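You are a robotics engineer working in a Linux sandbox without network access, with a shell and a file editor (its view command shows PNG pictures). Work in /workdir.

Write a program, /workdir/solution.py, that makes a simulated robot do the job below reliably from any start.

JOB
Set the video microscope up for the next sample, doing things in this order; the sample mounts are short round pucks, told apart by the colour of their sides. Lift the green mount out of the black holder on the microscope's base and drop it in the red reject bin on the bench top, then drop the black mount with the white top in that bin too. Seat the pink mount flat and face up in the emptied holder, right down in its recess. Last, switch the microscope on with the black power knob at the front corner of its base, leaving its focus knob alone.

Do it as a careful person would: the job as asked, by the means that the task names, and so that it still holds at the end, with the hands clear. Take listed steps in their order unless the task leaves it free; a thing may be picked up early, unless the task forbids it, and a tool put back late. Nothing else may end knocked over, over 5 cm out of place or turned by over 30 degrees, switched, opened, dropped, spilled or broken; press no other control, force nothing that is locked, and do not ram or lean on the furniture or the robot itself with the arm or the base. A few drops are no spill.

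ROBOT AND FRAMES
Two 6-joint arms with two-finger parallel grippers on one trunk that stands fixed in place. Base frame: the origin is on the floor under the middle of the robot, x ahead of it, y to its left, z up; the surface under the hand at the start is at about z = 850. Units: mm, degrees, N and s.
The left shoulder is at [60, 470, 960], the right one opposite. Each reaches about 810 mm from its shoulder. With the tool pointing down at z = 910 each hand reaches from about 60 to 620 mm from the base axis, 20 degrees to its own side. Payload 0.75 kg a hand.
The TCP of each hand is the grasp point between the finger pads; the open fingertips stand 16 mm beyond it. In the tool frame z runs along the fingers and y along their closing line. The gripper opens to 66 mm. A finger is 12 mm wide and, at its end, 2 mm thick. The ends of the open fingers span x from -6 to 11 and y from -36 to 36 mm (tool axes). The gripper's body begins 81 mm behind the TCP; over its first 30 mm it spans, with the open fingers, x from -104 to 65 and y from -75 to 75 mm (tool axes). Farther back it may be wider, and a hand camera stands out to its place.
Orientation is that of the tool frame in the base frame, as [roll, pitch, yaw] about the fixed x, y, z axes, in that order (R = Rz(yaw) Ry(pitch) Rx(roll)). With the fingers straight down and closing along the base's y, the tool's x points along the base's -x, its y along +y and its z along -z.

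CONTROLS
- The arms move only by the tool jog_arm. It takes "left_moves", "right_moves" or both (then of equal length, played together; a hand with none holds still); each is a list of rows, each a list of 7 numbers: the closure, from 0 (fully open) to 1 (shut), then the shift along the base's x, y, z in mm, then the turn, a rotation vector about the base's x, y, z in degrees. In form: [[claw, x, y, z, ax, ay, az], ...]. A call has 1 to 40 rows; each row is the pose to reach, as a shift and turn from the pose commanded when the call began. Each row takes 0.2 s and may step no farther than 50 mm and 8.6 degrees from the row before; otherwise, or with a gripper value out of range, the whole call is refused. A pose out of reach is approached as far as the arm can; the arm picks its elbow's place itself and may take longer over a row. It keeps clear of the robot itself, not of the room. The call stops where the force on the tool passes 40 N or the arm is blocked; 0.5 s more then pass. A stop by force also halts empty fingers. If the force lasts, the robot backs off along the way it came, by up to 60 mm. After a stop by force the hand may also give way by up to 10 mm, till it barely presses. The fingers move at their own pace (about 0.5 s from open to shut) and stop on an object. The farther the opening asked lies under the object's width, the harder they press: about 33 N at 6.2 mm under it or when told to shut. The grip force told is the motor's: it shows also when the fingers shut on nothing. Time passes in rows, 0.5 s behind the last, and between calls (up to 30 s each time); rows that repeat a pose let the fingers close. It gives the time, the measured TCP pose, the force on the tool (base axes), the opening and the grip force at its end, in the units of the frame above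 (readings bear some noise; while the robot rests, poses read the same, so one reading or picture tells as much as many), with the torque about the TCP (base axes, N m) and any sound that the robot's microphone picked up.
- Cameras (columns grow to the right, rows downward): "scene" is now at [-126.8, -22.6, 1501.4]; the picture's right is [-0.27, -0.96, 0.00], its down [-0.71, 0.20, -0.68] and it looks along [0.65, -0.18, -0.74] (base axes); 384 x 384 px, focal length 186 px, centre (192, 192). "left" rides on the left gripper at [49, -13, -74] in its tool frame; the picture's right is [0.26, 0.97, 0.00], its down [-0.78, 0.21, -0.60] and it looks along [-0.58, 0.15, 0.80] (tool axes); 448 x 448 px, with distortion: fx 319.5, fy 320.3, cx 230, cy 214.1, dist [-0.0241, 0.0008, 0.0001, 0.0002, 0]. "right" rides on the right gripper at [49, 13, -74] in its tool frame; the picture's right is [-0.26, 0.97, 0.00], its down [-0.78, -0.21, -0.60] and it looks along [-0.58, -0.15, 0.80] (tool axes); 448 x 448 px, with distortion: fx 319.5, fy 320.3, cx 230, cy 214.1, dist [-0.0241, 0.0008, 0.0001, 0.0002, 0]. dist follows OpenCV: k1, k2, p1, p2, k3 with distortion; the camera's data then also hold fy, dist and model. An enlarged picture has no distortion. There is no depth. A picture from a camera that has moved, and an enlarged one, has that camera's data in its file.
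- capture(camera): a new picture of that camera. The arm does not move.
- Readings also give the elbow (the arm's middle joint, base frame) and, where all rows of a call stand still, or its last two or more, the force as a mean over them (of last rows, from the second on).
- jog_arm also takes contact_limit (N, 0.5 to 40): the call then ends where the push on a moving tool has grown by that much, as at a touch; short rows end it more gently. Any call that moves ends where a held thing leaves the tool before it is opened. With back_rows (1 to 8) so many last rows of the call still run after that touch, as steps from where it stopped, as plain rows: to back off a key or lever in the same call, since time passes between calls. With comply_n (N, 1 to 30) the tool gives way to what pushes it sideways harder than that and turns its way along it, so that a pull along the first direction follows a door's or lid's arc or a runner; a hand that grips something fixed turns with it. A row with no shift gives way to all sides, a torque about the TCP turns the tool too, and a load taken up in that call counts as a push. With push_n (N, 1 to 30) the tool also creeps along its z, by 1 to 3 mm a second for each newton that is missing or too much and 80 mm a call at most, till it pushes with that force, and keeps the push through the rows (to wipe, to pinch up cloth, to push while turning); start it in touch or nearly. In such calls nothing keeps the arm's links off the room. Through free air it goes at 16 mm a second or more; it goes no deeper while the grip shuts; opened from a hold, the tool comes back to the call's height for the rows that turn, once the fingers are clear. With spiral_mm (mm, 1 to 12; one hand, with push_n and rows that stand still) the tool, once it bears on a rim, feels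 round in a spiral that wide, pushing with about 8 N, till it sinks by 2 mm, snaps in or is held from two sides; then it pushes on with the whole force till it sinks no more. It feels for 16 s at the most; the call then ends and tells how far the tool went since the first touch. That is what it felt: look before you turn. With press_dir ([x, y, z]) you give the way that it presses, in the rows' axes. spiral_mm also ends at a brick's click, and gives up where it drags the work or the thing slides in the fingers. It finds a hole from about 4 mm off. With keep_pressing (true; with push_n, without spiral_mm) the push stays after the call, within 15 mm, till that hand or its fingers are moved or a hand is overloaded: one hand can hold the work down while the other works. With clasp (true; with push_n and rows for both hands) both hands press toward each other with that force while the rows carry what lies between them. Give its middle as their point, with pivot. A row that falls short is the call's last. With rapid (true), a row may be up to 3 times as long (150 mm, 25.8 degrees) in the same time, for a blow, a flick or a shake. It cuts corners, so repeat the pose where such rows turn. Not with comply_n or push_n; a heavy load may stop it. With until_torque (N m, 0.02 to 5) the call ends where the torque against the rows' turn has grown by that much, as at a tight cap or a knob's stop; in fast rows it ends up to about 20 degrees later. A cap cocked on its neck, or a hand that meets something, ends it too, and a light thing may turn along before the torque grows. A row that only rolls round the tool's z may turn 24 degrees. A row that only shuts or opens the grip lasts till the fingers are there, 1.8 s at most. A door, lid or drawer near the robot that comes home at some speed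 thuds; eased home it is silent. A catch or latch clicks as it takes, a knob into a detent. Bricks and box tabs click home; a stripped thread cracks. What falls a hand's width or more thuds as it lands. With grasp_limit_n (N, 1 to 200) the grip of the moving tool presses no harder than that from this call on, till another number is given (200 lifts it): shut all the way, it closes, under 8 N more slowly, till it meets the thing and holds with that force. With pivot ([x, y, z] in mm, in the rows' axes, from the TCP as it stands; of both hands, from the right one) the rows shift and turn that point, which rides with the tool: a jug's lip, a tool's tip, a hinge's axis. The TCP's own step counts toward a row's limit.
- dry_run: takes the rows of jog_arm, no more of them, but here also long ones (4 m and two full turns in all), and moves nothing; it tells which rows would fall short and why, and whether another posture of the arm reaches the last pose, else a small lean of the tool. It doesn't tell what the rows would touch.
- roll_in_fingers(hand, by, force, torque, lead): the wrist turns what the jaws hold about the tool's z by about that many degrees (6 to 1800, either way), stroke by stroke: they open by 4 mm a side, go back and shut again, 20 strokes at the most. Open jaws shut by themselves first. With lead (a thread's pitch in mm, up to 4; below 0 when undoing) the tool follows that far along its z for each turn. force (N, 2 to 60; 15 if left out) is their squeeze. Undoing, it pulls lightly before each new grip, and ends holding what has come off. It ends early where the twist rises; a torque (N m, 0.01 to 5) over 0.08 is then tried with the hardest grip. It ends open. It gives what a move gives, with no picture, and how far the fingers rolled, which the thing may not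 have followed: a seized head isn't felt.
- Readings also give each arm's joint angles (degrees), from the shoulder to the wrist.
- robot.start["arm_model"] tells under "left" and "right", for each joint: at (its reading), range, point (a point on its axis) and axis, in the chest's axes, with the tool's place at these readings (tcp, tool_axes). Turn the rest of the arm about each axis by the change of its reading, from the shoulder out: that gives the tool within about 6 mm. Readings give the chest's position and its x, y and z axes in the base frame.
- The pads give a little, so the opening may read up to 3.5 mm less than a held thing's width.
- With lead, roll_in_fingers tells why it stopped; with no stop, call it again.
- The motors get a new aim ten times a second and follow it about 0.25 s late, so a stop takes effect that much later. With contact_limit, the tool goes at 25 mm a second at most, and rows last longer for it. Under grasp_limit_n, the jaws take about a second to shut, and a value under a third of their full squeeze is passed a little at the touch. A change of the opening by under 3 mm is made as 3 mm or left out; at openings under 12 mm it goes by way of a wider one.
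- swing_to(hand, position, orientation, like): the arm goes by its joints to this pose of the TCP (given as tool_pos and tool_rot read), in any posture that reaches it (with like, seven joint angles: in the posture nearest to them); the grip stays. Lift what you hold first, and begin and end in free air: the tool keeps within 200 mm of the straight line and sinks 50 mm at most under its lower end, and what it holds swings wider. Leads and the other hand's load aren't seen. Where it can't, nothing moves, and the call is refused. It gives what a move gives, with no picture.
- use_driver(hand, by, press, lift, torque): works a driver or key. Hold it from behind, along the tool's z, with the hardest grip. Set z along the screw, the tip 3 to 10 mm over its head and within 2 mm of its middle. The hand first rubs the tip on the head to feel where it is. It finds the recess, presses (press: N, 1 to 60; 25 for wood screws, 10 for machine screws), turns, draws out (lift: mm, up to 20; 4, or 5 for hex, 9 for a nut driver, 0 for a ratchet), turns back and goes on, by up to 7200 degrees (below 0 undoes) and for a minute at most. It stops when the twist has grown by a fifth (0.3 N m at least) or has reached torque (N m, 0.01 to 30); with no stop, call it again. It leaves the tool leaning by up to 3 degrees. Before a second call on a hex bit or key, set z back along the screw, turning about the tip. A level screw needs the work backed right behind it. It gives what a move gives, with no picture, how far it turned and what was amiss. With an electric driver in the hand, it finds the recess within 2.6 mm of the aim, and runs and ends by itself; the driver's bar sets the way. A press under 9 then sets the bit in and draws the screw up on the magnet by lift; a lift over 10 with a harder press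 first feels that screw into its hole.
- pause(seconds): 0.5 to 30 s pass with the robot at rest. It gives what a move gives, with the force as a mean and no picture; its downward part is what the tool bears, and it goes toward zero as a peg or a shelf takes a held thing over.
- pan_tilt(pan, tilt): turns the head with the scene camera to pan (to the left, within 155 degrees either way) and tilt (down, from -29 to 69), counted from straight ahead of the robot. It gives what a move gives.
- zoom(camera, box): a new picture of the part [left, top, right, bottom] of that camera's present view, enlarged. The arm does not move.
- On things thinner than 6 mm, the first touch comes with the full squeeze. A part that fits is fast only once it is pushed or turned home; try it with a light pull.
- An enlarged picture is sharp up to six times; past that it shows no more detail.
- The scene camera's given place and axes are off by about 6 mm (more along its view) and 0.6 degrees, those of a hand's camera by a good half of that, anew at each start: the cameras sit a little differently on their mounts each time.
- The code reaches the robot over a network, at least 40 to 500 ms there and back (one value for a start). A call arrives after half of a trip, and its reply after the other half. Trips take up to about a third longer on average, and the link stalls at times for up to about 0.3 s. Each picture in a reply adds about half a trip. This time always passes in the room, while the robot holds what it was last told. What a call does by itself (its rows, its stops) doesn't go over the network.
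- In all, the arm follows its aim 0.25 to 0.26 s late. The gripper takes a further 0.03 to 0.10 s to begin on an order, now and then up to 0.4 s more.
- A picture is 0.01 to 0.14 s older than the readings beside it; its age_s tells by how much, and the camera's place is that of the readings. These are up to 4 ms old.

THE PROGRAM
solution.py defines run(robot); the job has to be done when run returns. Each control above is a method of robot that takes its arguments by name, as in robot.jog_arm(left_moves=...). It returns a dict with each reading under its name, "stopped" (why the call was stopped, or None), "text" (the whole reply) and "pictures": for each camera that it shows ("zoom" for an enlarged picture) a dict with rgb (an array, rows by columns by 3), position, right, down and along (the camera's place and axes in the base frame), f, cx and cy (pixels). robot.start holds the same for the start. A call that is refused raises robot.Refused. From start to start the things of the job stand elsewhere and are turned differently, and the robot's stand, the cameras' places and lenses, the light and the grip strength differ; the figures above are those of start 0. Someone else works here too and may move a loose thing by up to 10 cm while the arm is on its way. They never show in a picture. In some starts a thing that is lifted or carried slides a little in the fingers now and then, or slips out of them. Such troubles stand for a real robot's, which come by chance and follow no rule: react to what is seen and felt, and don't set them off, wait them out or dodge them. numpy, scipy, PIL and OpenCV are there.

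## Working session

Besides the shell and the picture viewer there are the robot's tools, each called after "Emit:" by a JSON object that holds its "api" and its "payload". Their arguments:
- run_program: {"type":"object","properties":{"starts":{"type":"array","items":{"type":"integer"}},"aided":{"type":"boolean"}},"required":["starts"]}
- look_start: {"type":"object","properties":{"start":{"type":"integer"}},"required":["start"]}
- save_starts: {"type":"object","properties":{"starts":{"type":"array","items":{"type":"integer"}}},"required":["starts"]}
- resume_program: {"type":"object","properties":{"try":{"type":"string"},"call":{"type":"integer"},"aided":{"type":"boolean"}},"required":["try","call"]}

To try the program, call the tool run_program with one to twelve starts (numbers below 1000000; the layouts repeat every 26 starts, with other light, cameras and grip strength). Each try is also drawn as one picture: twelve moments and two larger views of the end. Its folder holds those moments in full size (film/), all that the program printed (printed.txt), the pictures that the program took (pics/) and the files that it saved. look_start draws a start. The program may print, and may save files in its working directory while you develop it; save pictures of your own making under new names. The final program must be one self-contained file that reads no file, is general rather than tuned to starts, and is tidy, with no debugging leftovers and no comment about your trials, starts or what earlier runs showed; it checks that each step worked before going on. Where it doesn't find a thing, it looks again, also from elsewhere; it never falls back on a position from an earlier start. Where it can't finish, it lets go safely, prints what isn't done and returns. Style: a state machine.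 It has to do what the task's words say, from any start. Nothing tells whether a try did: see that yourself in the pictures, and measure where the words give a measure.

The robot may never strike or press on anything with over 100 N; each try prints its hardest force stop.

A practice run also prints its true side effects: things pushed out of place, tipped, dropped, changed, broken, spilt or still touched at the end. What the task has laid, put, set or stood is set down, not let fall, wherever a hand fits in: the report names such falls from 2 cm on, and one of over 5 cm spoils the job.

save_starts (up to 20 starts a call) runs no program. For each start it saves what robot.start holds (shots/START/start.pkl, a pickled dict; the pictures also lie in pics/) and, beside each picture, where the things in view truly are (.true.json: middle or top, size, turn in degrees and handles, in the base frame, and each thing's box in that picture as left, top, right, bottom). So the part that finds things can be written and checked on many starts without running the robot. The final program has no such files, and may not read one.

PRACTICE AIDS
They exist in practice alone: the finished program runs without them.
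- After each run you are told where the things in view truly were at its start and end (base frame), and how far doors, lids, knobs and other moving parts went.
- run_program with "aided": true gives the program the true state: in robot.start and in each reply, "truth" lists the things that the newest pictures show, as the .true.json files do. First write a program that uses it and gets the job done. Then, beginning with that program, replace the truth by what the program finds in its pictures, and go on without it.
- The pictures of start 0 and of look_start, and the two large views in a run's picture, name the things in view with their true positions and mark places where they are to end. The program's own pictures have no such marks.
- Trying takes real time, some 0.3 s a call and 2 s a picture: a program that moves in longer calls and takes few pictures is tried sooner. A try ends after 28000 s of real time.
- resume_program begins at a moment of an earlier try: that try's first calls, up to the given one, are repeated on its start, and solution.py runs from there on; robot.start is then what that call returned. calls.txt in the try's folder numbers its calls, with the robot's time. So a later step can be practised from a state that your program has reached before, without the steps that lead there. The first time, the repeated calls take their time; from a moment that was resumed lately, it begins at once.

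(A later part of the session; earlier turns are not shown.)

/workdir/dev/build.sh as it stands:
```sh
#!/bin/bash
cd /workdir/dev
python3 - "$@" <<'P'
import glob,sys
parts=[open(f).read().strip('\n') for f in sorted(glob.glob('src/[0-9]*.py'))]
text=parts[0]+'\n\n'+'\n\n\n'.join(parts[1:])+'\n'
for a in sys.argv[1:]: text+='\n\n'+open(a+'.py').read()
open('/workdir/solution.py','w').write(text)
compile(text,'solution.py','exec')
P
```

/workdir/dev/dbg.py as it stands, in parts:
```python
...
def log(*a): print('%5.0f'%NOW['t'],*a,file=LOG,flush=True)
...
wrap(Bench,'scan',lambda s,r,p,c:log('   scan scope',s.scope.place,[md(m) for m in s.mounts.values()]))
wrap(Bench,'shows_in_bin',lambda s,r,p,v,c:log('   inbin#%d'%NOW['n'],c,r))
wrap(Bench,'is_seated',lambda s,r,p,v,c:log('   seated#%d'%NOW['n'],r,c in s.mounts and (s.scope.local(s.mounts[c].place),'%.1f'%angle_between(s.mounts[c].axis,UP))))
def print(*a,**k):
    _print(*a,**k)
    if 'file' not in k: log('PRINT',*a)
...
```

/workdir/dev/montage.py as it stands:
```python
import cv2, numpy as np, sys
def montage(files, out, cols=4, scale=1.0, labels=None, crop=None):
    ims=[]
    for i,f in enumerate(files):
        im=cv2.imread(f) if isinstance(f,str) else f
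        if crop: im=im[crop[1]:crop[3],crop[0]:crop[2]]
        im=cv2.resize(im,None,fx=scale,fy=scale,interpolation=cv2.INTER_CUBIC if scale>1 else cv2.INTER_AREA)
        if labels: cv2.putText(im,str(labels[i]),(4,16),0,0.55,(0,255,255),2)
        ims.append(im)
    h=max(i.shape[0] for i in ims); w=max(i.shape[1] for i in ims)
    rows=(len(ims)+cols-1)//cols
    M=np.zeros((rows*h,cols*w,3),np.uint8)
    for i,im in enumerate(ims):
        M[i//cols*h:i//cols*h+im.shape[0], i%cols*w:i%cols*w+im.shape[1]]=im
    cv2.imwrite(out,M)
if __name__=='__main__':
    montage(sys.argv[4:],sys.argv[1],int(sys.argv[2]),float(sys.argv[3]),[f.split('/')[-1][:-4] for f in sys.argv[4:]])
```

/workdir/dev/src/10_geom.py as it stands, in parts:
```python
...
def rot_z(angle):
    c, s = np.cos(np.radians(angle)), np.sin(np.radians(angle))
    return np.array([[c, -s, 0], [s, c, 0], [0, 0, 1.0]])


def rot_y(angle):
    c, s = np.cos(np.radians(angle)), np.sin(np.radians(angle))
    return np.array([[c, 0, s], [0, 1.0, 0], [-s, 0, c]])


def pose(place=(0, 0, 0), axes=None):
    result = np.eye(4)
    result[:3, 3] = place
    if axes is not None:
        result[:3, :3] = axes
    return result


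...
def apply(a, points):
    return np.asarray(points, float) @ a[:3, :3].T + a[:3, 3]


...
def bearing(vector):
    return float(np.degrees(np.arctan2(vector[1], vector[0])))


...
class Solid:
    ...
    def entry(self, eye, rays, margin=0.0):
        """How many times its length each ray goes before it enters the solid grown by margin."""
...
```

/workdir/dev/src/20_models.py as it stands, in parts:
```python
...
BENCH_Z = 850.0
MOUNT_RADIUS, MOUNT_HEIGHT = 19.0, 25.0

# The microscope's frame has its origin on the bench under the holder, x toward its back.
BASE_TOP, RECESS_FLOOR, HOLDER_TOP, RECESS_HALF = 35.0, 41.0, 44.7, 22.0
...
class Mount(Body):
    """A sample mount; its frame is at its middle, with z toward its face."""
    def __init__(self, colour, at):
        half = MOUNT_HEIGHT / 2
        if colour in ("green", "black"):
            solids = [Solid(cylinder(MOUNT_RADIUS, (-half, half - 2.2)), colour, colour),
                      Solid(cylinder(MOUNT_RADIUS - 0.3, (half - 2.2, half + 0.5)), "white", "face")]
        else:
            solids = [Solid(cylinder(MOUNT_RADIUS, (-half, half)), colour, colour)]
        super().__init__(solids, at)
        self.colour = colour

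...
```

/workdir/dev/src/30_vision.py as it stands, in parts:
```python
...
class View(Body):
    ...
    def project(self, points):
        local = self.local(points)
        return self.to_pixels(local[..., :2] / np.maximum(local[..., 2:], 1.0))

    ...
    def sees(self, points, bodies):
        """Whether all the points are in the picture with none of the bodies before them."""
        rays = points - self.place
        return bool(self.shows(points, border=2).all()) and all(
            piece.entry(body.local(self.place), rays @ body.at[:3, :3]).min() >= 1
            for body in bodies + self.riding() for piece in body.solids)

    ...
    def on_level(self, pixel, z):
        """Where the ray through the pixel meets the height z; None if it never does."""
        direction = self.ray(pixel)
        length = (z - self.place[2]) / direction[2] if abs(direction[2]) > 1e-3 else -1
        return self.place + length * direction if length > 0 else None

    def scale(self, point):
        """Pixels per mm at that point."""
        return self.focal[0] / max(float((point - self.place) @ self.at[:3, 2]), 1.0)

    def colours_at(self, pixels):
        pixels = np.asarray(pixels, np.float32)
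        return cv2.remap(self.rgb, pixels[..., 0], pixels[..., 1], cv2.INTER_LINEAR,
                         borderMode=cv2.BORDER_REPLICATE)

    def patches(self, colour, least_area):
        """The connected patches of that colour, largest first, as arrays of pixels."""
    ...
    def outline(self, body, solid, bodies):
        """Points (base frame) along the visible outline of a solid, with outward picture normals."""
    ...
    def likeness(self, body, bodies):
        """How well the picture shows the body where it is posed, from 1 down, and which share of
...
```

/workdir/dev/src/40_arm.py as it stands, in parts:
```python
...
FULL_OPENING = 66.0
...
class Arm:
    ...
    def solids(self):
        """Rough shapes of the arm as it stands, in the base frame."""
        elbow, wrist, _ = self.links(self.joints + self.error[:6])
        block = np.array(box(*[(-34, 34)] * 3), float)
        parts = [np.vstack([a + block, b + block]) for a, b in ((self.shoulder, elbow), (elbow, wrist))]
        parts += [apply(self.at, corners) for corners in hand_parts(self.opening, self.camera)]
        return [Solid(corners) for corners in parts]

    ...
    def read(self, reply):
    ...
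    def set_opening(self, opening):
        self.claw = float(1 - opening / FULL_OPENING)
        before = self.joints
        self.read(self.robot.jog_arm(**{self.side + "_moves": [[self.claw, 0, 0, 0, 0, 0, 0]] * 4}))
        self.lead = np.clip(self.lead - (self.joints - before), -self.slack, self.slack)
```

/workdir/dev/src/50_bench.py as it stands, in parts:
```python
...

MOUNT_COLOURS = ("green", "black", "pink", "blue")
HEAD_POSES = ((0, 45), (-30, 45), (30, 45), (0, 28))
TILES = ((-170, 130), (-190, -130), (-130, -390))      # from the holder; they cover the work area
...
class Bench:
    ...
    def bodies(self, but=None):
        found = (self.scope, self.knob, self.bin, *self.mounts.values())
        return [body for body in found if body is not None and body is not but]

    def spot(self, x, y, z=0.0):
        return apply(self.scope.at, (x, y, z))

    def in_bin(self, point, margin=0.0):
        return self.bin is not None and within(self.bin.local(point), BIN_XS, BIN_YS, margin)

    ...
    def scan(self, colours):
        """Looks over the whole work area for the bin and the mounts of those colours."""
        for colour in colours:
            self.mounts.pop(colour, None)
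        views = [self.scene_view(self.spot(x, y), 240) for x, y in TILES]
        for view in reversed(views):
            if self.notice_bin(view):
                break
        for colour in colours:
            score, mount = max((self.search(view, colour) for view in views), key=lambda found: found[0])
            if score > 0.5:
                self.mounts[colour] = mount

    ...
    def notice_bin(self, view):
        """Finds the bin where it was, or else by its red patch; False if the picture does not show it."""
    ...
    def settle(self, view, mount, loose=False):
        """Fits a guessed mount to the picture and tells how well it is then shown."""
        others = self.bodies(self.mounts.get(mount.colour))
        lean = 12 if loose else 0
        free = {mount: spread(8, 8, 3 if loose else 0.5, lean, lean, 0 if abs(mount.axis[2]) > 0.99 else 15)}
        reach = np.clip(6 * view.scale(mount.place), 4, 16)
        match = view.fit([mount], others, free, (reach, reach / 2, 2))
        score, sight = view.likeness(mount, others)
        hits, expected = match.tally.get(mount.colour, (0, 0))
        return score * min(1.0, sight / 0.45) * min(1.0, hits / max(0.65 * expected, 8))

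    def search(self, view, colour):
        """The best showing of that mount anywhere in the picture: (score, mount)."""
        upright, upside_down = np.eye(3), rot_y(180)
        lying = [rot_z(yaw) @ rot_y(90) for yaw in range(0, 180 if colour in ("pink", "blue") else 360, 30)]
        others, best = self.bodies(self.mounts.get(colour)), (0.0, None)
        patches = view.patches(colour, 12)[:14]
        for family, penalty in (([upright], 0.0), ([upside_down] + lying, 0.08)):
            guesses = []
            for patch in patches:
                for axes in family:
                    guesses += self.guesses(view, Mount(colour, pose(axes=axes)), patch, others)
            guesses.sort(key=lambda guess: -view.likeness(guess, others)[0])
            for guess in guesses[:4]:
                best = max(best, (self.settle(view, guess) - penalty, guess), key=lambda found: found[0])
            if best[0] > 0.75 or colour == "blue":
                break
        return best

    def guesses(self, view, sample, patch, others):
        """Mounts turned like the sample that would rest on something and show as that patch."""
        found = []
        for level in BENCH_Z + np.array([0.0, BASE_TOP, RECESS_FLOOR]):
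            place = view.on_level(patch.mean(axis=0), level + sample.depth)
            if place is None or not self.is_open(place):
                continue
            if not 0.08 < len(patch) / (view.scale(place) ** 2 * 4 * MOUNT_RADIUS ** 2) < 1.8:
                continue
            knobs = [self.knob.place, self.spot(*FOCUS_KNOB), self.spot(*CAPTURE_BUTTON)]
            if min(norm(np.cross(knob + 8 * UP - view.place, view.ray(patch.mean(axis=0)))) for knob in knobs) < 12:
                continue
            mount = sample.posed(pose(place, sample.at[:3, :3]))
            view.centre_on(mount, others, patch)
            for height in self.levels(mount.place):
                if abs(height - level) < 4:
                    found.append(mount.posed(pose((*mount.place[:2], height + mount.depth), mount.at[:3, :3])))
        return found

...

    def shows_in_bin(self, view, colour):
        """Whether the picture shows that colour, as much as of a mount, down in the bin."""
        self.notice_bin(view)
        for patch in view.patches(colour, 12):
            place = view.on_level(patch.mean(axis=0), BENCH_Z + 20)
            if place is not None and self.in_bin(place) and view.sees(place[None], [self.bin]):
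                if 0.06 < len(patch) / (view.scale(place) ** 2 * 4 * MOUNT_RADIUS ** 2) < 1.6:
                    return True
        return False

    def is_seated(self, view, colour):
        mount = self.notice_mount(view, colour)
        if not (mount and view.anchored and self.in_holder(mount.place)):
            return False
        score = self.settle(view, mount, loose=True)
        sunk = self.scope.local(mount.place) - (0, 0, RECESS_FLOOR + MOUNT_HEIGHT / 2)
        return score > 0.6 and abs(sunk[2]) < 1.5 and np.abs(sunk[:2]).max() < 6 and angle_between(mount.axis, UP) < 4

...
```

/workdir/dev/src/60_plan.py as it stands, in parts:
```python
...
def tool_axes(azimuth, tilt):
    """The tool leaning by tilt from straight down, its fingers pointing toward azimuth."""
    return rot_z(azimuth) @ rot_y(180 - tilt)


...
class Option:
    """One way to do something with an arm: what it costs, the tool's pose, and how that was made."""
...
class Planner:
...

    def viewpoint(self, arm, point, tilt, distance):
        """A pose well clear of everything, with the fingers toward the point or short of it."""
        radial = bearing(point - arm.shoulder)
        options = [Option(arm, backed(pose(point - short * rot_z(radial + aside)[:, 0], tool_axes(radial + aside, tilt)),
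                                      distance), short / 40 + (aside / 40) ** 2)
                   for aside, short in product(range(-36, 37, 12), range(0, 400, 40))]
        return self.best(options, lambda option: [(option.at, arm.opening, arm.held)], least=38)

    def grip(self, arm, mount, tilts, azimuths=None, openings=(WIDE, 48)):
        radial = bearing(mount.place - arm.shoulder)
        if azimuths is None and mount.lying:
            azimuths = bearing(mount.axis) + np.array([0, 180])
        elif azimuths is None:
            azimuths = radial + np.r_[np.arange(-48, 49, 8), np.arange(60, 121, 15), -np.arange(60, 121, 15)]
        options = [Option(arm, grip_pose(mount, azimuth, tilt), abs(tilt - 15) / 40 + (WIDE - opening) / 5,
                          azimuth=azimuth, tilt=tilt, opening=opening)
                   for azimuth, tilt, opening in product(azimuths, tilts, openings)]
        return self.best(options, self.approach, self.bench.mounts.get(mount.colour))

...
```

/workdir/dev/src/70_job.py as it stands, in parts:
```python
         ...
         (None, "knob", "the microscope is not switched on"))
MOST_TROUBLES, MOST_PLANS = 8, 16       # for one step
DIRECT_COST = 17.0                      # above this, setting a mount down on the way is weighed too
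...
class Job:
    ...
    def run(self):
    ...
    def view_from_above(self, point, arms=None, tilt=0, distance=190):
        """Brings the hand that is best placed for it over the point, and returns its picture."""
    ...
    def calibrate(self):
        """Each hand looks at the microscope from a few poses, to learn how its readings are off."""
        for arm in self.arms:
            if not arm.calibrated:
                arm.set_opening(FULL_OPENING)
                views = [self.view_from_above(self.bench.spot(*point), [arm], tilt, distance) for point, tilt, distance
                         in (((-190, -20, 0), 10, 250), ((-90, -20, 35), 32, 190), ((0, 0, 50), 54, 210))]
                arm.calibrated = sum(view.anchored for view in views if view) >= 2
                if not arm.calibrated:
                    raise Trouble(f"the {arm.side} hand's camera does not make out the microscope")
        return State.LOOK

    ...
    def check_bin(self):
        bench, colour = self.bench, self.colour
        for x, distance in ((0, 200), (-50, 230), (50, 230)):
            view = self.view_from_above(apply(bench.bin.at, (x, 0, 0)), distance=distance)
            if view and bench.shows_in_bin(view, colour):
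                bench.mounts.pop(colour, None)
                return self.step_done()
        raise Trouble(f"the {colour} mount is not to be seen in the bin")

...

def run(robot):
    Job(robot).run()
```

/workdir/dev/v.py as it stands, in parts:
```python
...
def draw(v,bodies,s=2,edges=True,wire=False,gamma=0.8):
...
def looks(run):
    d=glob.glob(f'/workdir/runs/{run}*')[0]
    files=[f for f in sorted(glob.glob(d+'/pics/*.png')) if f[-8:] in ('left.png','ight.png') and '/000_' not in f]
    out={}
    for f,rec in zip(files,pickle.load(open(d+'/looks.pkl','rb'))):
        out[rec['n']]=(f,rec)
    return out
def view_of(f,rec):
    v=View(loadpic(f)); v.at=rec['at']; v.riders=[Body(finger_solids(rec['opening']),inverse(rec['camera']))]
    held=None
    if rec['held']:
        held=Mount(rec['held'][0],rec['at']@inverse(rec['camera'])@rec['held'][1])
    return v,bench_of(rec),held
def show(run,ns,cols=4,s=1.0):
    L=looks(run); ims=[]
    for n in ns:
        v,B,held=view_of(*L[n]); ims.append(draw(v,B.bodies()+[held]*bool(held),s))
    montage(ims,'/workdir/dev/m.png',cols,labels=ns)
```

View /workdir/dev/m.png

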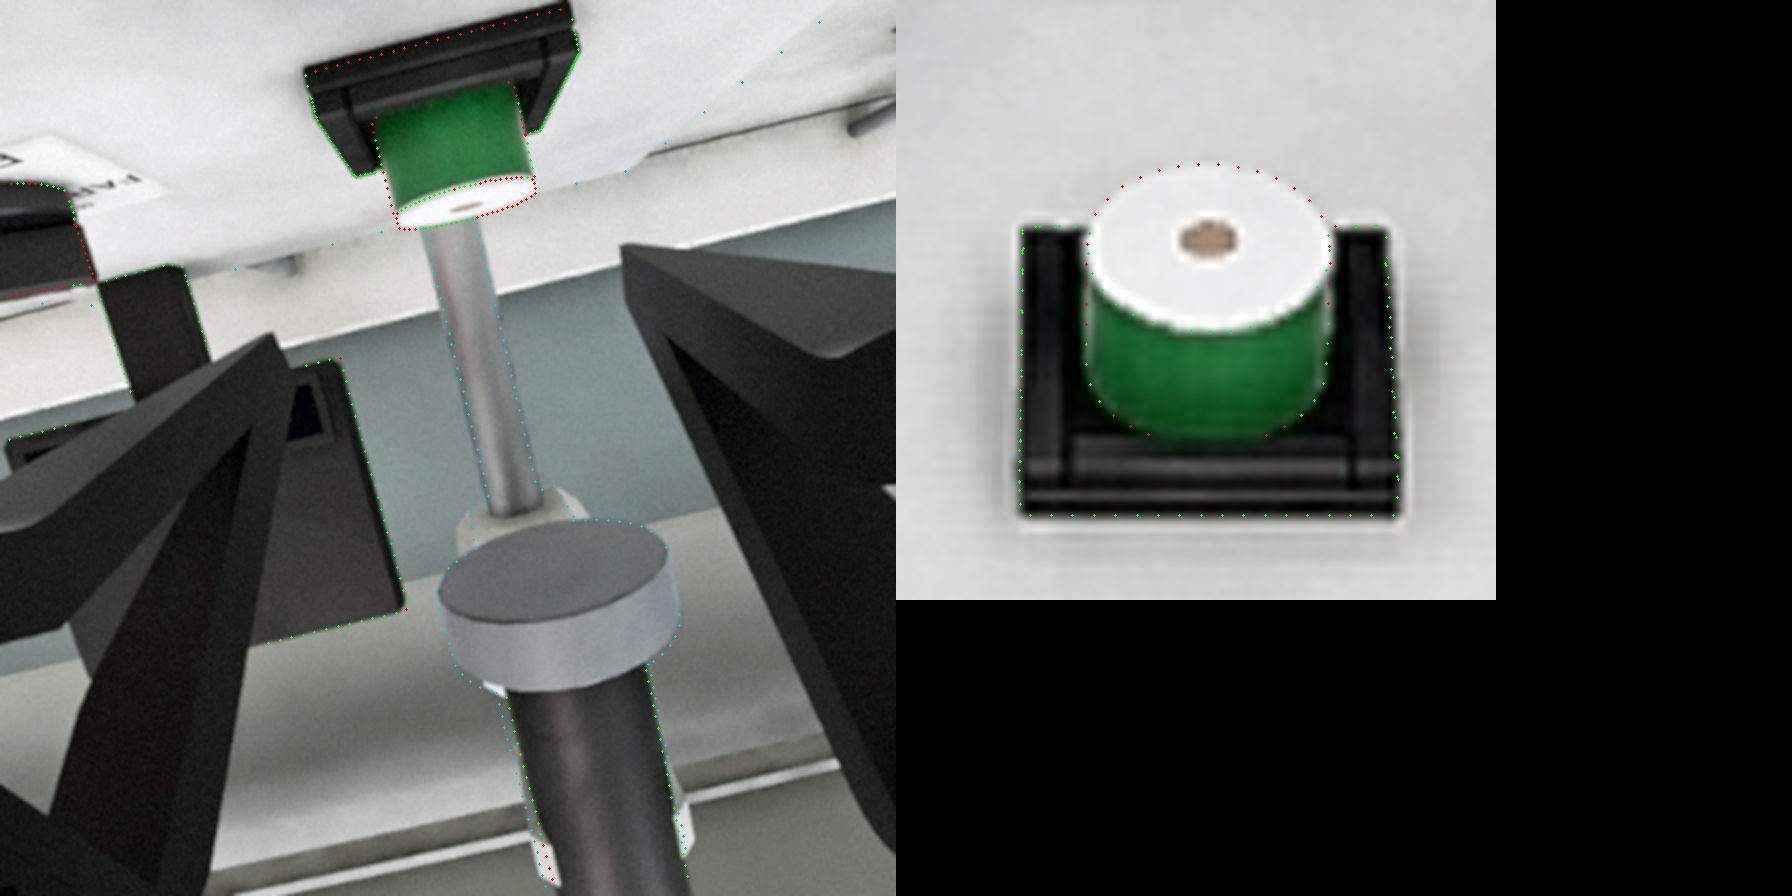

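```bash
cd /workdir/dev; python3 - <<'E'
p='src/50_bench.py'; s=open(p).read()
s=s.replace('''        hits, expected = match.tally.get(mount.colour, (0, 0))
        return score * min(1.0, sight / 0.45) * min(1.0, hits / max(0.65 * expected, 8))''','''        if mount.colour == "black":     # much else is black, so its outline has to match as well
            hits, expected = match.tally.get("black", (0, 0))
            score *= min(1.0, hits / max(0.6 * expected, 8))
        return score * min(1.0, sight / 0.45)''')
a=s.index('    def search('); b=s.index('    def guesses(')
s=s[:a]+'''    def search(self, views, colour):
        """The best showing of that mount anywhere in the pictures: (score, mount)."""
        lying = [rot_z(yaw) @ rot_y(90) for yaw in range(0, 360 if colour in TWO_TONED else 180, 30)]
        others, best = self.bodies(self.mounts.get(colour)), (0.0, None)
        for family, penalty in (([np.eye(3)], 0.0), ([rot_y(180)] + lying, 0.08)):
            samples = [Mount(colour, pose(axes=axes)) for axes in family]
            guesses = [(view.likeness(guess, others)[0], view, guess) for view in views
                       for patch, sample in product(view.patches(colour, 12)[:14], samples)
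                       for guess in self.guesses(view, sample, patch, others)]
            for _, view, guess in sorted(guesses, key=lambda entry: -entry[0])[:4]:
                best = max(best, (self.settle(view, guess) - penalty, guess), key=lambda found: found[0])
            if best[0] > 0.68 or colour == "blue":
                break
        return best

'''+s[b:]
s=s.replace('max((self.search(view, colour) for view in views), key=lambda found: found[0])','self.search(views, colour)').replace('self.search(view, colour)','self.search([view], colour)')
s=s.replace('''MOUNT_COLOURS = ("green", "black", "pink", "blue")
''','')
open(p,'w').write(s)
p='src/20_models.py'; s=open(p).read()
s=s.replace('''MOUNT_RADIUS, MOUNT_HEIGHT = 19.0, 25.0
''','''MOUNT_RADIUS, MOUNT_HEIGHT = 19.0, 25.0
TWO_TONED = ("green", "black")      # these mounts have a white face
''').replace('if colour in ("green", "black"):','if colour in TWO_TONED:')
open(p,'w').write(s)
p='src/40_arm.py'; s=open(p).read()
s=s.replace('self.claw = float(1 - opening / FULL_OPENING)','self.claw = 1 - min(float(opening) / FULL_OPENING, 1.0)')
open(p,'w').write(s)
E
./build.sh dbg
```

```text
(no output)
```

Emit:
{"api": "run_program", "payload": {"starts": [0], "aided": true}}

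```text
start 0: the program ran to its end; ended at 639 s after 352 calls; force stops 0; side effects: none; picture: runs/009_start0/film.png
truly, at the start (base frame, mm): rough mount middle [590.0, -20.0, 904.0], turned 0.0 degrees; micrograph bench reject bin top [409.0, -351.0, 853.0], turned 175.0 degrees; rough mount middle [310.0, -61.0, 863.0], turned 145.0 degrees; polished mount middle [361.0, -188.0, 863.0], turned -54.0 degrees; video microscope stage top [590.0, -20.0, 891.0], turned -90.0 degrees; video microscope power switch middle [490.0, 50.0, 896.0], turned to 0.0 degrees (shut 0.0, open 90.0); polisher speed dial middle [455.0, 305.0, 951.0], turned to 0.0 degrees (shut 0.0, open 120.0); reject bin middle [410.0, -341.0, 900.0], turned 175.0 degrees; video microscope capture button middle [490.0, -190.0, 892.0], slid to -0.0 (shut 0.0, open 5.0); polisher wheel middle [620.0, 430.0, 949.0], turned to 0.0 degrees (shut 0.0, open 360.0); video microscope focus dial middle [590.0, -140.0, 896.0], turned to 0.0 degrees (shut 0.0, open 120.0); housing dryer heat dial middle [470.0, -515.0, 951.0], turned to 0.0 degrees (shut 0.0, open 120.0); polished mount middle [380.0, 150.0, 863.0], turned 0.0 degrees
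truly, at the end (base frame, mm): rough mount middle [375.0, -347.0, 866.0], turned -10.0 degrees; micrograph bench reject bin top [409.0, -351.0, 853.0], turned 175.0 degrees; rough mount middle [310.0, -61.0, 863.0], turned 145.0 degrees; polished mount middle [361.0, -188.0, 863.0], turned -54.0 degrees; video microscope stage top [590.0, -20.0, 891.0], turned -90.0 degrees; video microscope power switch middle [490.0, 50.0, 896.0], turned to 0.0 degrees (shut 0.0, open 90.0); housing dryer heat dial middle [470.0, -515.0, 951.0], turned to 0.0 degrees (shut 0.0, open 120.0); housing dryer lid middle [590.0, -650.0, 991.0], turned to -0.0 degrees (shut 0.0, open 85.0); reject bin middle [410.0, -341.0, 900.0], turned 175.0 degrees; polisher speed dial middle [455.0, 305.0, 951.0], turned to 0.0 degrees (shut 0.0, open 120.0); polisher wheel middle [620.0, 430.0, 949.0], turned to 0.0 degrees (shut 0.0, open 360.0)
truly, parts that move: video microscope power switch turns from 0 (shut) to 90 (open) degrees: 0 at the start, 0 to 0 on the way, 0 at the end; polisher speed dial turns from 0 (shut) to 120 (open) degrees: 0 at the start, 0 to 0 on the way, 0 at the end; video microscope capture button slides from 0 (shut) to 5 (open) mm: -0 at the start, -0 to -0 on the way, -0 at the end; polisher wheel turns from 0 (shut) to 360 (open) degrees: 0 at the start, 0 to 0 on the way, 0 at the end; video microscope focus dial turns from 0 (shut) to 120 (open) degrees: 0 at the start, 0 to 0 on the way, 0 at the end; housing dryer heat dial turns from 0 (shut) to 120 (open) degrees: 0 at the start, 0 to 0 on the way, 0 at the end; housing dryer lid turns from 0 (shut) to 85 (open) degrees: -0 at the start, -0 to -0 on the way, -0 at the end; micrograph bench left drawer slides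 from 0 (shut) to 340 (open) mm: 0 at the start, 0 to 0 on the way, 0 at the end
CHECK_BIN: the green mount is not to be seen in the bin
CHECK_BIN: the green mount is not to be seen in the bin
CHECK_BIN: the green mount is not to be seen in the bin
CHECK_BIN: the green mount is not to be seen in the bin
CHECK_BIN: the green mount is not to be seen in the bin
CHECK_BIN: the green mount is not to be seen in the bin
CHECK_BIN: the green mount is not to be seen in the bin
CHECK_BIN: the green mount is not to be seen in the bin
Not done: the green mount is not in the reject bin; the black mount is not in the reject bin; the pink mount is not seated in the holder; the microscope is not switched on.
```

```bash
cd /workdir; awk '/== PICK/{p=1} p' runs/009_start0/log.txt | head -48 | cut -c1-200; tail -1 runs/009_start0/log.txt
```

```text
   57 == PICK call 34 step 0 real 111
   57    route right bin c8.6 az8 t65 58.0 [583.1 -22.6 915.2]
   60   open r 58.0 -> 58.0
   65   mv r 612mm -> [502.2 -34.5 950.2] az8 t64 err [-0.1 -0.1 -3. ] dq [-0.05, 0.23, -0.29, 1.12, -0.05, -0.42] F [-8, -15, 3] w58.0
   66   look#38 r anch True corr [ 2.3 -1.7  1.6 -0.1 -0.2 -1. ] 
   66    mount#38 green green [585.6 -22.  903.3] z1.000
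   69   mv r 57mm -> [555.4 -25.1 927.5] az9 t65 err [0.6 1.3 0. ] dq [-0.05, 0.13, -0.26, 0.05, -0.33, -0.61] F [-12, -15, 3] w58.0
   70   look#41 r anch True corr [ 1.8 -0.2  1.1 -0.1  0.2 -0.2] 
   70    mount#41 green green [593.2 -21.7 904. ] z1.000
   72   mv r 34mm -> [588.4 -23.5 916.1] az8 t65 err [-0.5 -1.2  0.5] dq [0.03, -0.21, 0.34, -0.21, 0.21, 0.09] F [-14, -16, 3] w58.0
   73   look#44 r anch False corr [-0.2  0.1 -0.1  0.  -0.   0.1] 
   73    mount#44 green green [591.2 -21.7 904.2] z1.000
   76   open r 0 -> 35.7
   77   mv r 5mm -> [589.  -23.1 921.2] az9 t64 err [-0.3  0.3 -8.9] dq [-0.05, 0.75, -0.22, 0.79, -0.22, -1.13] F [0, -1, -8] w35.7
   78   mv r 5mm -> [588.8 -25.  925.7] az8 t65 err [-0.5 -1.6 -4.4] dq [-0.07, 0.06, 0.58, -0.27, -0.16, 0.39] F [15, 17, -7] w35.7
   80   mv r 6mm -> [589.7 -23.8 931.5] az8 t66 err [ 0.4 -0.4  1.4] dq [0.0, -0.05, -0.03, -0.31, 0.16, 0.15] F [2, 1, -7] w35.7
   82   mv r 90mm -> [509.1 -35.4 971. ] az8 t66 err [ 0.8 -0.1  3.4] dq [-0.06, -0.24, -0.05, -0.25, -0.03, 0.19] F [12, 15, -6] w35.4
   82 == CARRY call 49 step 0 real 158
   84   look#51 r anch True corr [-1.4  0.2 -1.3  0.2 -0.2  0. ] held 0.95 [13.3 -0.1  7.8] tilt 8.7 at [-78.7 -13.4 104.4]
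   84 == DROP call 51 step 0 real 162
   89   mv r 330mm -> [ 416.5 -349.7 1015. ] az-9 t0 err [0.  0.1 3.2] dq [0.08, -0.2, -0.36, -0.12, 0.37, 0.17] F [-13, -4, -6] w35.4
   90   look#54 r anch False corr [ 0.3 -0.1  0.8 -0.1  0.1  0. ] held 0.94 [14.3  1.   7.8] tilt 59.2 at [-183.7 -325.6  158. ]
   90    bin#54 [ 411.3 -341.8  850. ] 84
   92   mv r 10mm -> [ 425.8 -354.7 1014.4] az-10 t1 err [1.6 0.5 2.6] dq [0.1, -0.1, -0.37, -0.2, -0.07, 0.22] F [-12, -3, -3] w35.4
   94   look#57 r anch False corr [ 0.3  0.   0.2  0.1 -0.   0. ] held 0.95 [14.1  1.1  6.6] tilt 56.6 at [-174.  -330.1  157.9]
   94    bin#57 [ 411.3 -341.8  850. ] 84
   97   mv r 95mm -> [ 424.4 -356.6  919.2] az-10 t0 err [ 0.2 -1.3 -0.6] dq [-0.05, 0.14, -0.07, -0.31, 0.17, 0.35] F [1, 1, 6] w35.4
   98   open r 50 -> 50.5
  101   mv r 100mm -> [ 423.6 -356.2 1017.9] az-10 t1 err [-0.6 -1.   6.1] dq [-0.1, -1.1, 0.2, -0.04, -0.31, -0.42] F [0, 0, -8] w50.5
  101 == CHECK_BIN call 60 step 0 real 203
  104   mv r 38mm -> [ 410.6 -341.6 1050.4] az20 t1 err [-0.6  0.1  0.4] dq [0.42, -0.09, 0.04, -0.67, 0.08, 0.61] F [3, 0, -6] w50.5
  105   look#63 r anch True corr [-1.2  0.3  0.   0.2  0.3  0.2] 
  105    bin#63 [ 408.5 -341.5  850. ] 85
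  105    inbin#63 green False
  107   mv r 59mm -> [ 403.8 -392.2 1079.5] az13 t0 err [-0.  -1.  -0.5] dq [-0.05, 0.03, 0.06, -0.17, 0.05, -0.44] F [1, 0, -8] w50.5
  108   look#66 r anch False corr [ 0.3 -0.1  0.6 -0.1 -0.1 -0. ] 
  108    bin#66 [ 409.8 -342.1  850. ] 84
  108    inbin#66 green False
  111   mv r 102mm -> [ 417.1 -291.6 1073.7] az26 t1 err [ 2.1  0.8 -6.3] dq [-0.02, 0.91, 0.01, -0.06, -0.11, 0.82] F [-13, -8, -9] w50.5
  112   look#69 r anch True corr [ 0.6 -0.5 -0.1  0.   0.   0.1] 
  112    bin#69 [ 409.9 -341.4  850. ] 85
  112    inbin#69 green False
  112 PRINT CHECK_BIN: the green mount is not to be seen in the bin
  112 == RECOVER call 69 step 0 real 226
  116   open l 66.1 -> 66.1
  118   open r 50.5 -> 50.5
  118 == LOOK call 73 step 0 real 235
  122   mv r 317mm -> [ 290.  -560.4 1183.2] az-20 t0 err [-0.  -0.4  3.2] dq [-0.1, 0.08, -0.74, 0.0, 0.34, -0.38] F [-8, 5, -12] w50.5
  639 end calls 352 real 1225 [[0.18, 1.31, 0.32, 0.11, 0.5, 0.45], [0.21, 1.16, 0.7, 0.11, 0.11, 0.1]]
```

```bash
cd /workdir/dev; python3 -c "
exec(open('v.py').read()); show('009_start0',[41,44,51,54,63,66],3,1.15)"
```

```text
(no output)
```

View /workdir/dev/m.png

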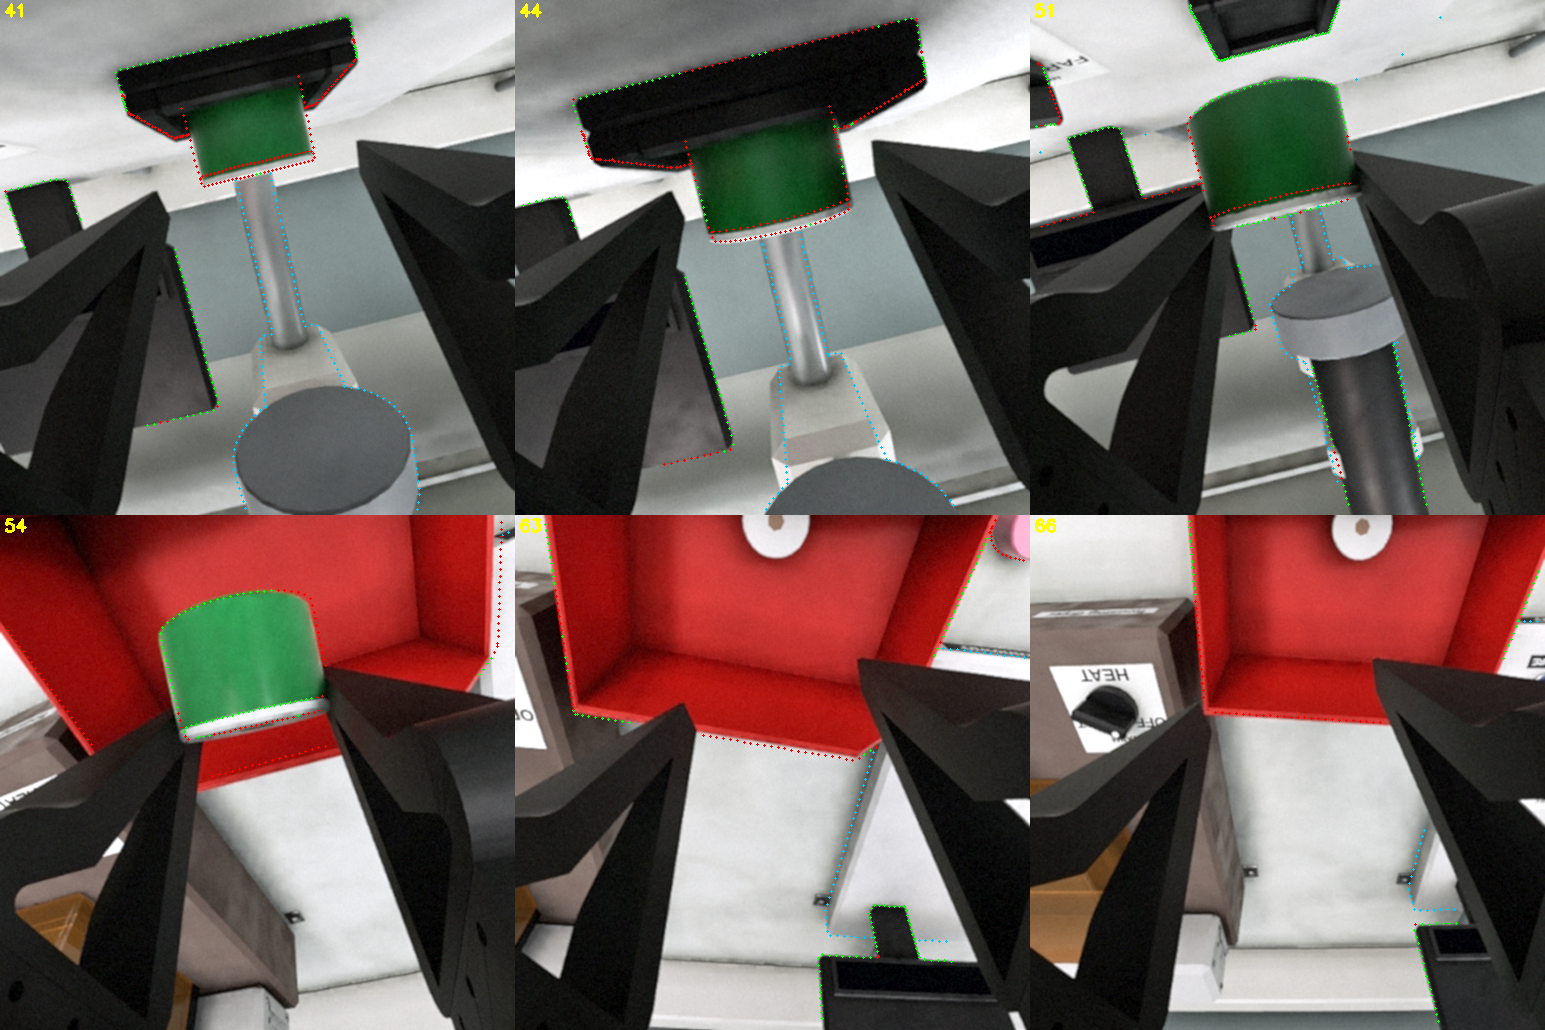

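```bash
cd /workdir/dev; python3 - <<'E'
p='src/50_bench.py'; s=open(p).read()
a=s.index('    def shows_in_bin('); b=s.index('    def is_seated(')
s=s[:a]+'''    def shows_in_bin(self, view, colour, count):
        """Whether the picture shows that mount's side in the bin, or as many white faces as count."""
        self.notice_bin(view)

        def faces(shade):
            """How much of that colour is seen down in the bin, counted in faces of a mount."""
            total = 0.0
            for patch in view.patches(shade, 12):
                place = view.on_level(patch.mean(axis=0), BENCH_Z + 20)
                if place is not None and self.in_bin(place, -8) and view.sees(place[None], [self.bin]):
                    share = len(patch) / (np.pi * (view.scale(place) * MOUNT_RADIUS) ** 2)
                    total += share * (share < 2.6)
            return total

        return faces(colour) > 0.08 or faces("white") > count - 0.4

'''+s[b:]
open(p,'w').write(s)
p='src/60_plan.py'; s=open(p).read()
a=s.index('    def viewpoint('); b=s.index('    def grip(')
s=s[:a]+'''    def viewpoint(self, arm, point, tilt, distance):
        """A pose well clear of everything from which the hand camera sees the point."""
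        options = []
        for aside, short in product(range(-36, 37, 12), range(0, 400, 40)):
            azimuth = bearing(point - arm.shoulder) + aside
            axes = tool_axes(azimuth, tilt)
            place = point - short * rot_z(azimuth)[:, 0] - axes @ (-0.3 * distance, 0, distance)
            options.append(Option(arm, pose(place, axes), short / 40 + (aside / 40) ** 2))
        return self.best(options, lambda option: [(option.at, arm.opening, arm.held)], least=38)

'''+s[b:]
open(p,'w').write(s)
p='src/70_job.py'; s=open(p).read()
s=s.replace('(((-190, -20, 0), 10, 250), ((-90, -20, 35), 32, 190), ((0, 0, 50), 54, 210))','(((-110, -30, 35), 8, 230), ((-30, -30, 50), 30, 200), ((20, -10, 100), 54, 220))')
s=s.replace('''        for x, distance in ((0, 200), (-50, 230), (50, 230)):
            view = self.view_from_above(apply(bench.bin.at, (x, 0, 0)), distance=distance)
            if view and bench.shows_in_bin(view, colour):''','''        for x, tilt in ((-10, 0), (-50, -20), (40, 15), (40, -20)):
            view = self.view_from_above(apply(bench.bin.at, (x, 0, 0)), tilt=tilt, distance=200)
            if view and bench.shows_in_bin(view, colour, self.step + 1):''')
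s=s.replace('MOST_TROUBLES, MOST_PLANS = 8, 16','MOST_TROUBLES, MOST_PLANS = 8, 16')
open(p,'w').write(s)
p='dbg.py'; s=open(p).read()
s=s.replace("lambda s,r,p,v,c:log('   inbin","lambda s,r,p,v,c,n:log('   inbin")
s=s.replace("def run(robot):\n","def run(robot):\n    global MOST_TROUBLES\n    MOST_TROUBLES=3\n")
open(p,'w').write(s)
E
./build.sh dbg
```

```text
(no output)
```

Emit:
{"api": "run_program", "payload": {"starts": [0], "aided": true}}

```text
start 0: the program ran to its end; ended at 177 s after 97 calls; force stops 0; side effects: none; picture: runs/010_start0/film.png
truly, at the start (base frame, mm): rough mount middle [590.0, -20.0, 904.0], turned 0.0 degrees; micrograph bench reject bin top [409.0, -351.0, 853.0], turned 175.0 degrees; rough mount middle [310.0, -61.0, 863.0], turned 145.0 degrees; polished mount middle [361.0, -188.0, 863.0], turned -54.0 degrees; video microscope stage top [590.0, -20.0, 891.0], turned -90.0 degrees; video microscope power switch middle [490.0, 50.0, 896.0], turned to 0.0 degrees (shut 0.0, open 90.0); polisher speed dial middle [455.0, 305.0, 951.0], turned to 0.0 degrees (shut 0.0, open 120.0); reject bin middle [410.0, -341.0, 900.0], turned 175.0 degrees; video microscope capture button middle [490.0, -190.0, 892.0], slid to -0.0 (shut 0.0, open 5.0); polisher wheel middle [620.0, 430.0, 949.0], turned to 0.0 degrees (shut 0.0, open 360.0); video microscope focus dial middle [590.0, -140.0, 896.0], turned to 0.0 degrees (shut 0.0, open 120.0); housing dryer heat dial middle [470.0, -515.0, 951.0], turned to 0.0 degrees (shut 0.0, open 120.0); polished mount middle [380.0, 150.0, 863.0], turned 0.0 degrees
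truly, at the end (base frame, mm): rough mount middle [405.0, -347.0, 872.0], turned -98.0 degrees; micrograph bench reject bin top [409.0, -351.0, 853.0], turned 175.0 degrees; rough mount middle [310.0, -61.0, 863.0], turned 145.0 degrees; polished mount middle [361.0, -188.0, 863.0], turned -54.0 degrees; video microscope stage top [590.0, -20.0, 891.0], turned -90.0 degrees; video microscope power switch middle [490.0, 50.0, 896.0], turned to 0.0 degrees (shut 0.0, open 90.0); housing dryer heat dial middle [470.0, -515.0, 951.0], turned to 0.0 degrees (shut 0.0, open 120.0); housing dryer lid middle [590.0, -650.0, 991.0], turned to -0.0 degrees (shut 0.0, open 85.0); reject bin middle [410.0, -341.0, 900.0], turned 175.0 degrees; polisher speed dial middle [455.0, 305.0, 951.0], turned to 0.0 degrees (shut 0.0, open 120.0); polisher wheel middle [620.0, 430.0, 949.0], turned to 0.0 degrees (shut 0.0, open 360.0)
truly, parts that move: video microscope power switch turns from 0 (shut) to 90 (open) degrees: 0 at the start, 0 to 0 on the way, 0 at the end; polisher speed dial turns from 0 (shut) to 120 (open) degrees: 0 at the start, 0 to 0 on the way, 0 at the end; video microscope capture button slides from 0 (shut) to 5 (open) mm: -0 at the start, -0 to -0 on the way, -0 at the end; polisher wheel turns from 0 (shut) to 360 (open) degrees: 0 at the start, 0 to 0 on the way, 0 at the end; video microscope focus dial turns from 0 (shut) to 120 (open) degrees: 0 at the start, 0 to 0 on the way, 0 at the end; housing dryer heat dial turns from 0 (shut) to 120 (open) degrees: 0 at the start, 0 to 0 on the way, 0 at the end; housing dryer lid turns from 0 (shut) to 85 (open) degrees: -0 at the start, -0 to -0 on the way, -0 at the end; micrograph bench left drawer slides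 from 0 (shut) to 340 (open) mm: 0 at the start, 0 to 0 on the way, 0 at the end
PICK: the black mount is no longer there
PICK: the black mount is no longer there
PICK: the black mount is no longer there
Not done: the black mount is not in the reject bin; the pink mount is not seated in the holder; the microscope is not switched on.
```

```bash
cd /workdir; awk '/== PICK/{p=1} p' runs/010_start0/log.txt | grep -v ' mv \|open' | cut -c1-170 | head -50; cd dev; python3 -c "
exec(open('v.py').read()); L=looks('010_start0'); print(list(L)); show('010_start0',list(L)[-4:],4,.9)"
```

```text
   57 == PICK call 34 step 0 real 125
   57    route right bin c8.6 az8 t65 58.0 [582.7 -22.9 915.2]
   67   look#38 r anch True corr [ 2.6 -0.7  2.3 -0.  -0.  -1. ] 
   67    mount#38 green green [586.2 -22.  903.3] z1.000
   71   look#41 r anch True corr [ 0.8 -0.2  1.  -0.1  0.2 -0.2] 
   71    mount#41 green green [593.1 -21.7 904. ] z1.000
   74   look#44 r anch True corr [-0.2 -0.1 -1.4  0.1 -0.1  0.2] 
   74    mount#44 green green [592.1 -22.1 903.1] z1.000
   83 == CARRY call 49 step 0 real 181
   84   look#51 r anch True corr [-0.8 -0.2 -0.1  0.2 -0.3 -0.1] held 0.92 [10.8  1.1  3.2] tilt 5.4 at [-81.7 -13.6 107.6]
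   84 == DROP call 51 step 0 real 185
   91   look#54 r anch False corr [ 0.4 -0.   0.7 -0.2  0.1  0.1] held 0.88 [11.4  1.5  3.7] tilt 62.6 at [-181.4 -325.7  158.7]
   91    bin#54 [ 410.6 -342.4  850. ] 84
  100 == CHECK_BIN call 58 step 0 real 224
  104   look#61 r anch True corr [-1.   0.2 -0.2  0.1  0.2  0.2] 
  104    bin#61 [ 406.2 -341.2  850. ] 85
  104    inbin#61 green True
  104 == LOOK call 61 step 1 real 234
  107    bin#63 [ 404.2 -338.   850. ] 85
  107    mount#64 black black [308.7 -62.2 862.5] z1.000
  107 == PLAN call 64 step 1 real 244
  107 == PICK call 64 step 1 real 246
  107    route right bin c5.2 az59 t15 58.0 [309.2 -61.4 872.4]
  120   look#68 r anch True corr [ 0.   1.4  1.6  0.2 -0.4  0.1] 
  120    mount#68 blue blue [378.  144.6 862.4] z1.000
  120    mount#68 black None
  120 PRINT PICK: the black mount is no longer there
  120 == RECOVER call 68 step 1 real 270
  127 == LOOK call 72 step 1 real 286
  132    bin#74 [ 404.2 -338.   850. ] 85
  132    bin#77 [ 404.1 -337.9  850. ] 85
  132    scan scope [587.4 -21.9 850. ] ['pink [ 358.7 -189.   862.5] z1.000', 'blue [378.  144.6 862.4] z1.000', 'black [308.8 -62.1 862.5] z1.000']
  132 == PLAN call 77 step 1 real 302
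  132 == PICK call 77 step 1 real 303
  132    route right bin c5.2 az59 t15 58.0 [309.2 -61.4 872.4]
  143   look#81 r anch True corr [-0.3  0.2  0.2  0.  -0.   0. ] 
  143    mount#81 blue blue [377.8 144.5 862.3] z1.000
  143    mount#81 black None
  143 PRINT PICK: the black mount is no longer there
  143 == RECOVER call 81 step 1 real 328
  151 == LOOK call 85 step 1 real 342
  156    bin#87 [ 404.1 -337.9  850. ] 85
  156    bin#90 [ 404.1 -337.9  850. ] 85
  156    scan scope [587.4 -21.9 850. ] ['pink [ 358.7 -189.   862.5] z1.000', 'blue [377.8 144.5 862.3] z1.000', 'black [308.8 -62.1 862.5] z1.000']
  156 == PLAN call 90 step 1 real 357
  156 == PICK call 90 step 1 real 359
  156    route right bin c5.2 az59 t15 58.0 [309.2 -61.4 872.4]
  167   look#94 r anch True corr [-0.2  0.2  0.1  0.1 -0.   0.1] 
  167    mount#94 blue blue [377.8 145.1 862.2] z1.000
  167    mount#94 black None
[14, 17, 20, 25, 28, 31, 38, 41, 44, 51, 54, 61, 68, 81, 94]
```

View /workdir/dev/m.png

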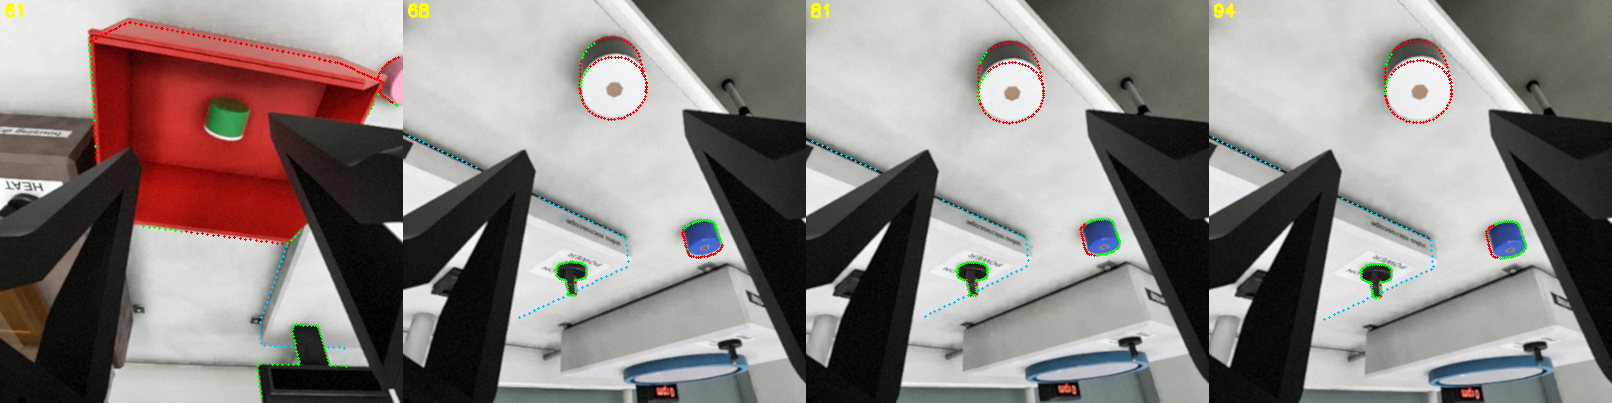

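```bash
cd /workdir/dev; cat > t12.py <<'E'
exec(open('/workdir/dev/v.py').read())
np.set_printoptions(precision=2)
L=looks('010_start0'); ims=[]
for n,c in ((68,'black'),(41,'green'),(44,'green'),(51,None)):
    v,B,held=view_of(*L[n]); m=B.mounts[c] if c else held
    if c=='green': m.at=pose(B.spot(0,0,53.5))
    u=(v.project(m.place)*3).astype(int); im=draw(v,[m],3,edges=False,gamma=.7)
    ims.append(im[max(u[1]-220,0):u[1]+220,max(u[0]-250,0):u[0]+250])
    pts,nr=v.outline(m,m.solids[0],[m])
    for i in np.linspace(0,len(pts)-1,5).astype(int):
        pr=v.colours_at((v.project(pts[i])+np.arange(-8,7)[:,None]*nr[i])[None])[0]
        print(n,nr[i].round(1),(pr[:,1]*100).astype(int),(pr[:,0]*100).astype(int)[[0,4,6]])
montage(ims,'m.png',4,.8)
E
python3 t12.py
```

```text
68 [1.  0.1] [110 110 110 111 110 110 109 110 112 108  97  91  91  91  91] [110 110 110]
68 [-1. -0.] [107 102  95  83  63  44  40  43  44  44  45  47  49  51  53] [106  63  40]
68 [-0.4 -0.9] [23 24 23 22 22 21 19 18 18 29 47 60 65 68 72] [23 22 19]
68 [ 0.8 -0.6] [34 36 38 38 38 40 43 46 50 56 66 72 74 82 92] [34 38 43]
68 [ 1.  -0.1] [110 111 111 110 110 110 110 111 110 107  98  92  92  92  92] [110 110 110]
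41 [0.1 1. ] [46 47 50 53 55 60 65 70 72 76 82 86 91 95 98] [35 46 58]
41 [-1.   0.2] [8 7 7 7 6 5 5 3 0 0 1 1 2 4 4] [1 2 2]
41 [-0.2 -1. ] [17 12  7  6  5  6  6  6  5  5  5  5  5  5  5] [17  5  6]
41 [ 0.9 -0.5] [ 8  8  8  9  9  8  7  7  8  8  8  8  9 10  9] [6 8 7]
41 [ 1.  -0.2] [37 38 39 42 44 50 64 82 96 98 98 98 98 99 99] [12 24 52]
44 [0.6 0.8] [10 10 12 11 12 19 26 29 33 46 60 66 63 63 62] [ 3  9 25]
44 [0.1 1. ] [ 26  25  23  26  40  61  69  71  70  70  84 106 109  91  72] [ 3 33 69]
44 [-1.   0.3] [10  9  9  8  9  9  9  9  8  8  9 10  9 10 10] [10  9  8]
44 [-0.2 -1. ] [11 11  8  4  3  3  4  3  3  4  4  2  2  2  2] [11  3  2]
44 [ 1.  -0.2] [ 7  8  9 10 14 22 33 46 56 60 60 60 60 60 58] [ 0  7 27]
51 [0.3 1. ] [ 1  1  2  1  1  2  5  8 10  9  9 14 28 41 48] [0 0 4]
51 [0.2 1. ] [24 24 24 25 24 24 24 23 23 32 52 66 71 72 71] [2 1 2]
51 [-1.   0.2] [18 19 21 22 23 25 30 37 50 69 86 91 90 91 91] [ 4 11 20]
51 [-0.2 -1. ] [25 26 26 25 26 30 33 32 42 63 78 83 83 83 84] [ 2  5 18]
51 [ 1.  -0.2] [27 27 30 32 31 23 18 17 17 16 16 17 19 23 27] [16 25 16]
```

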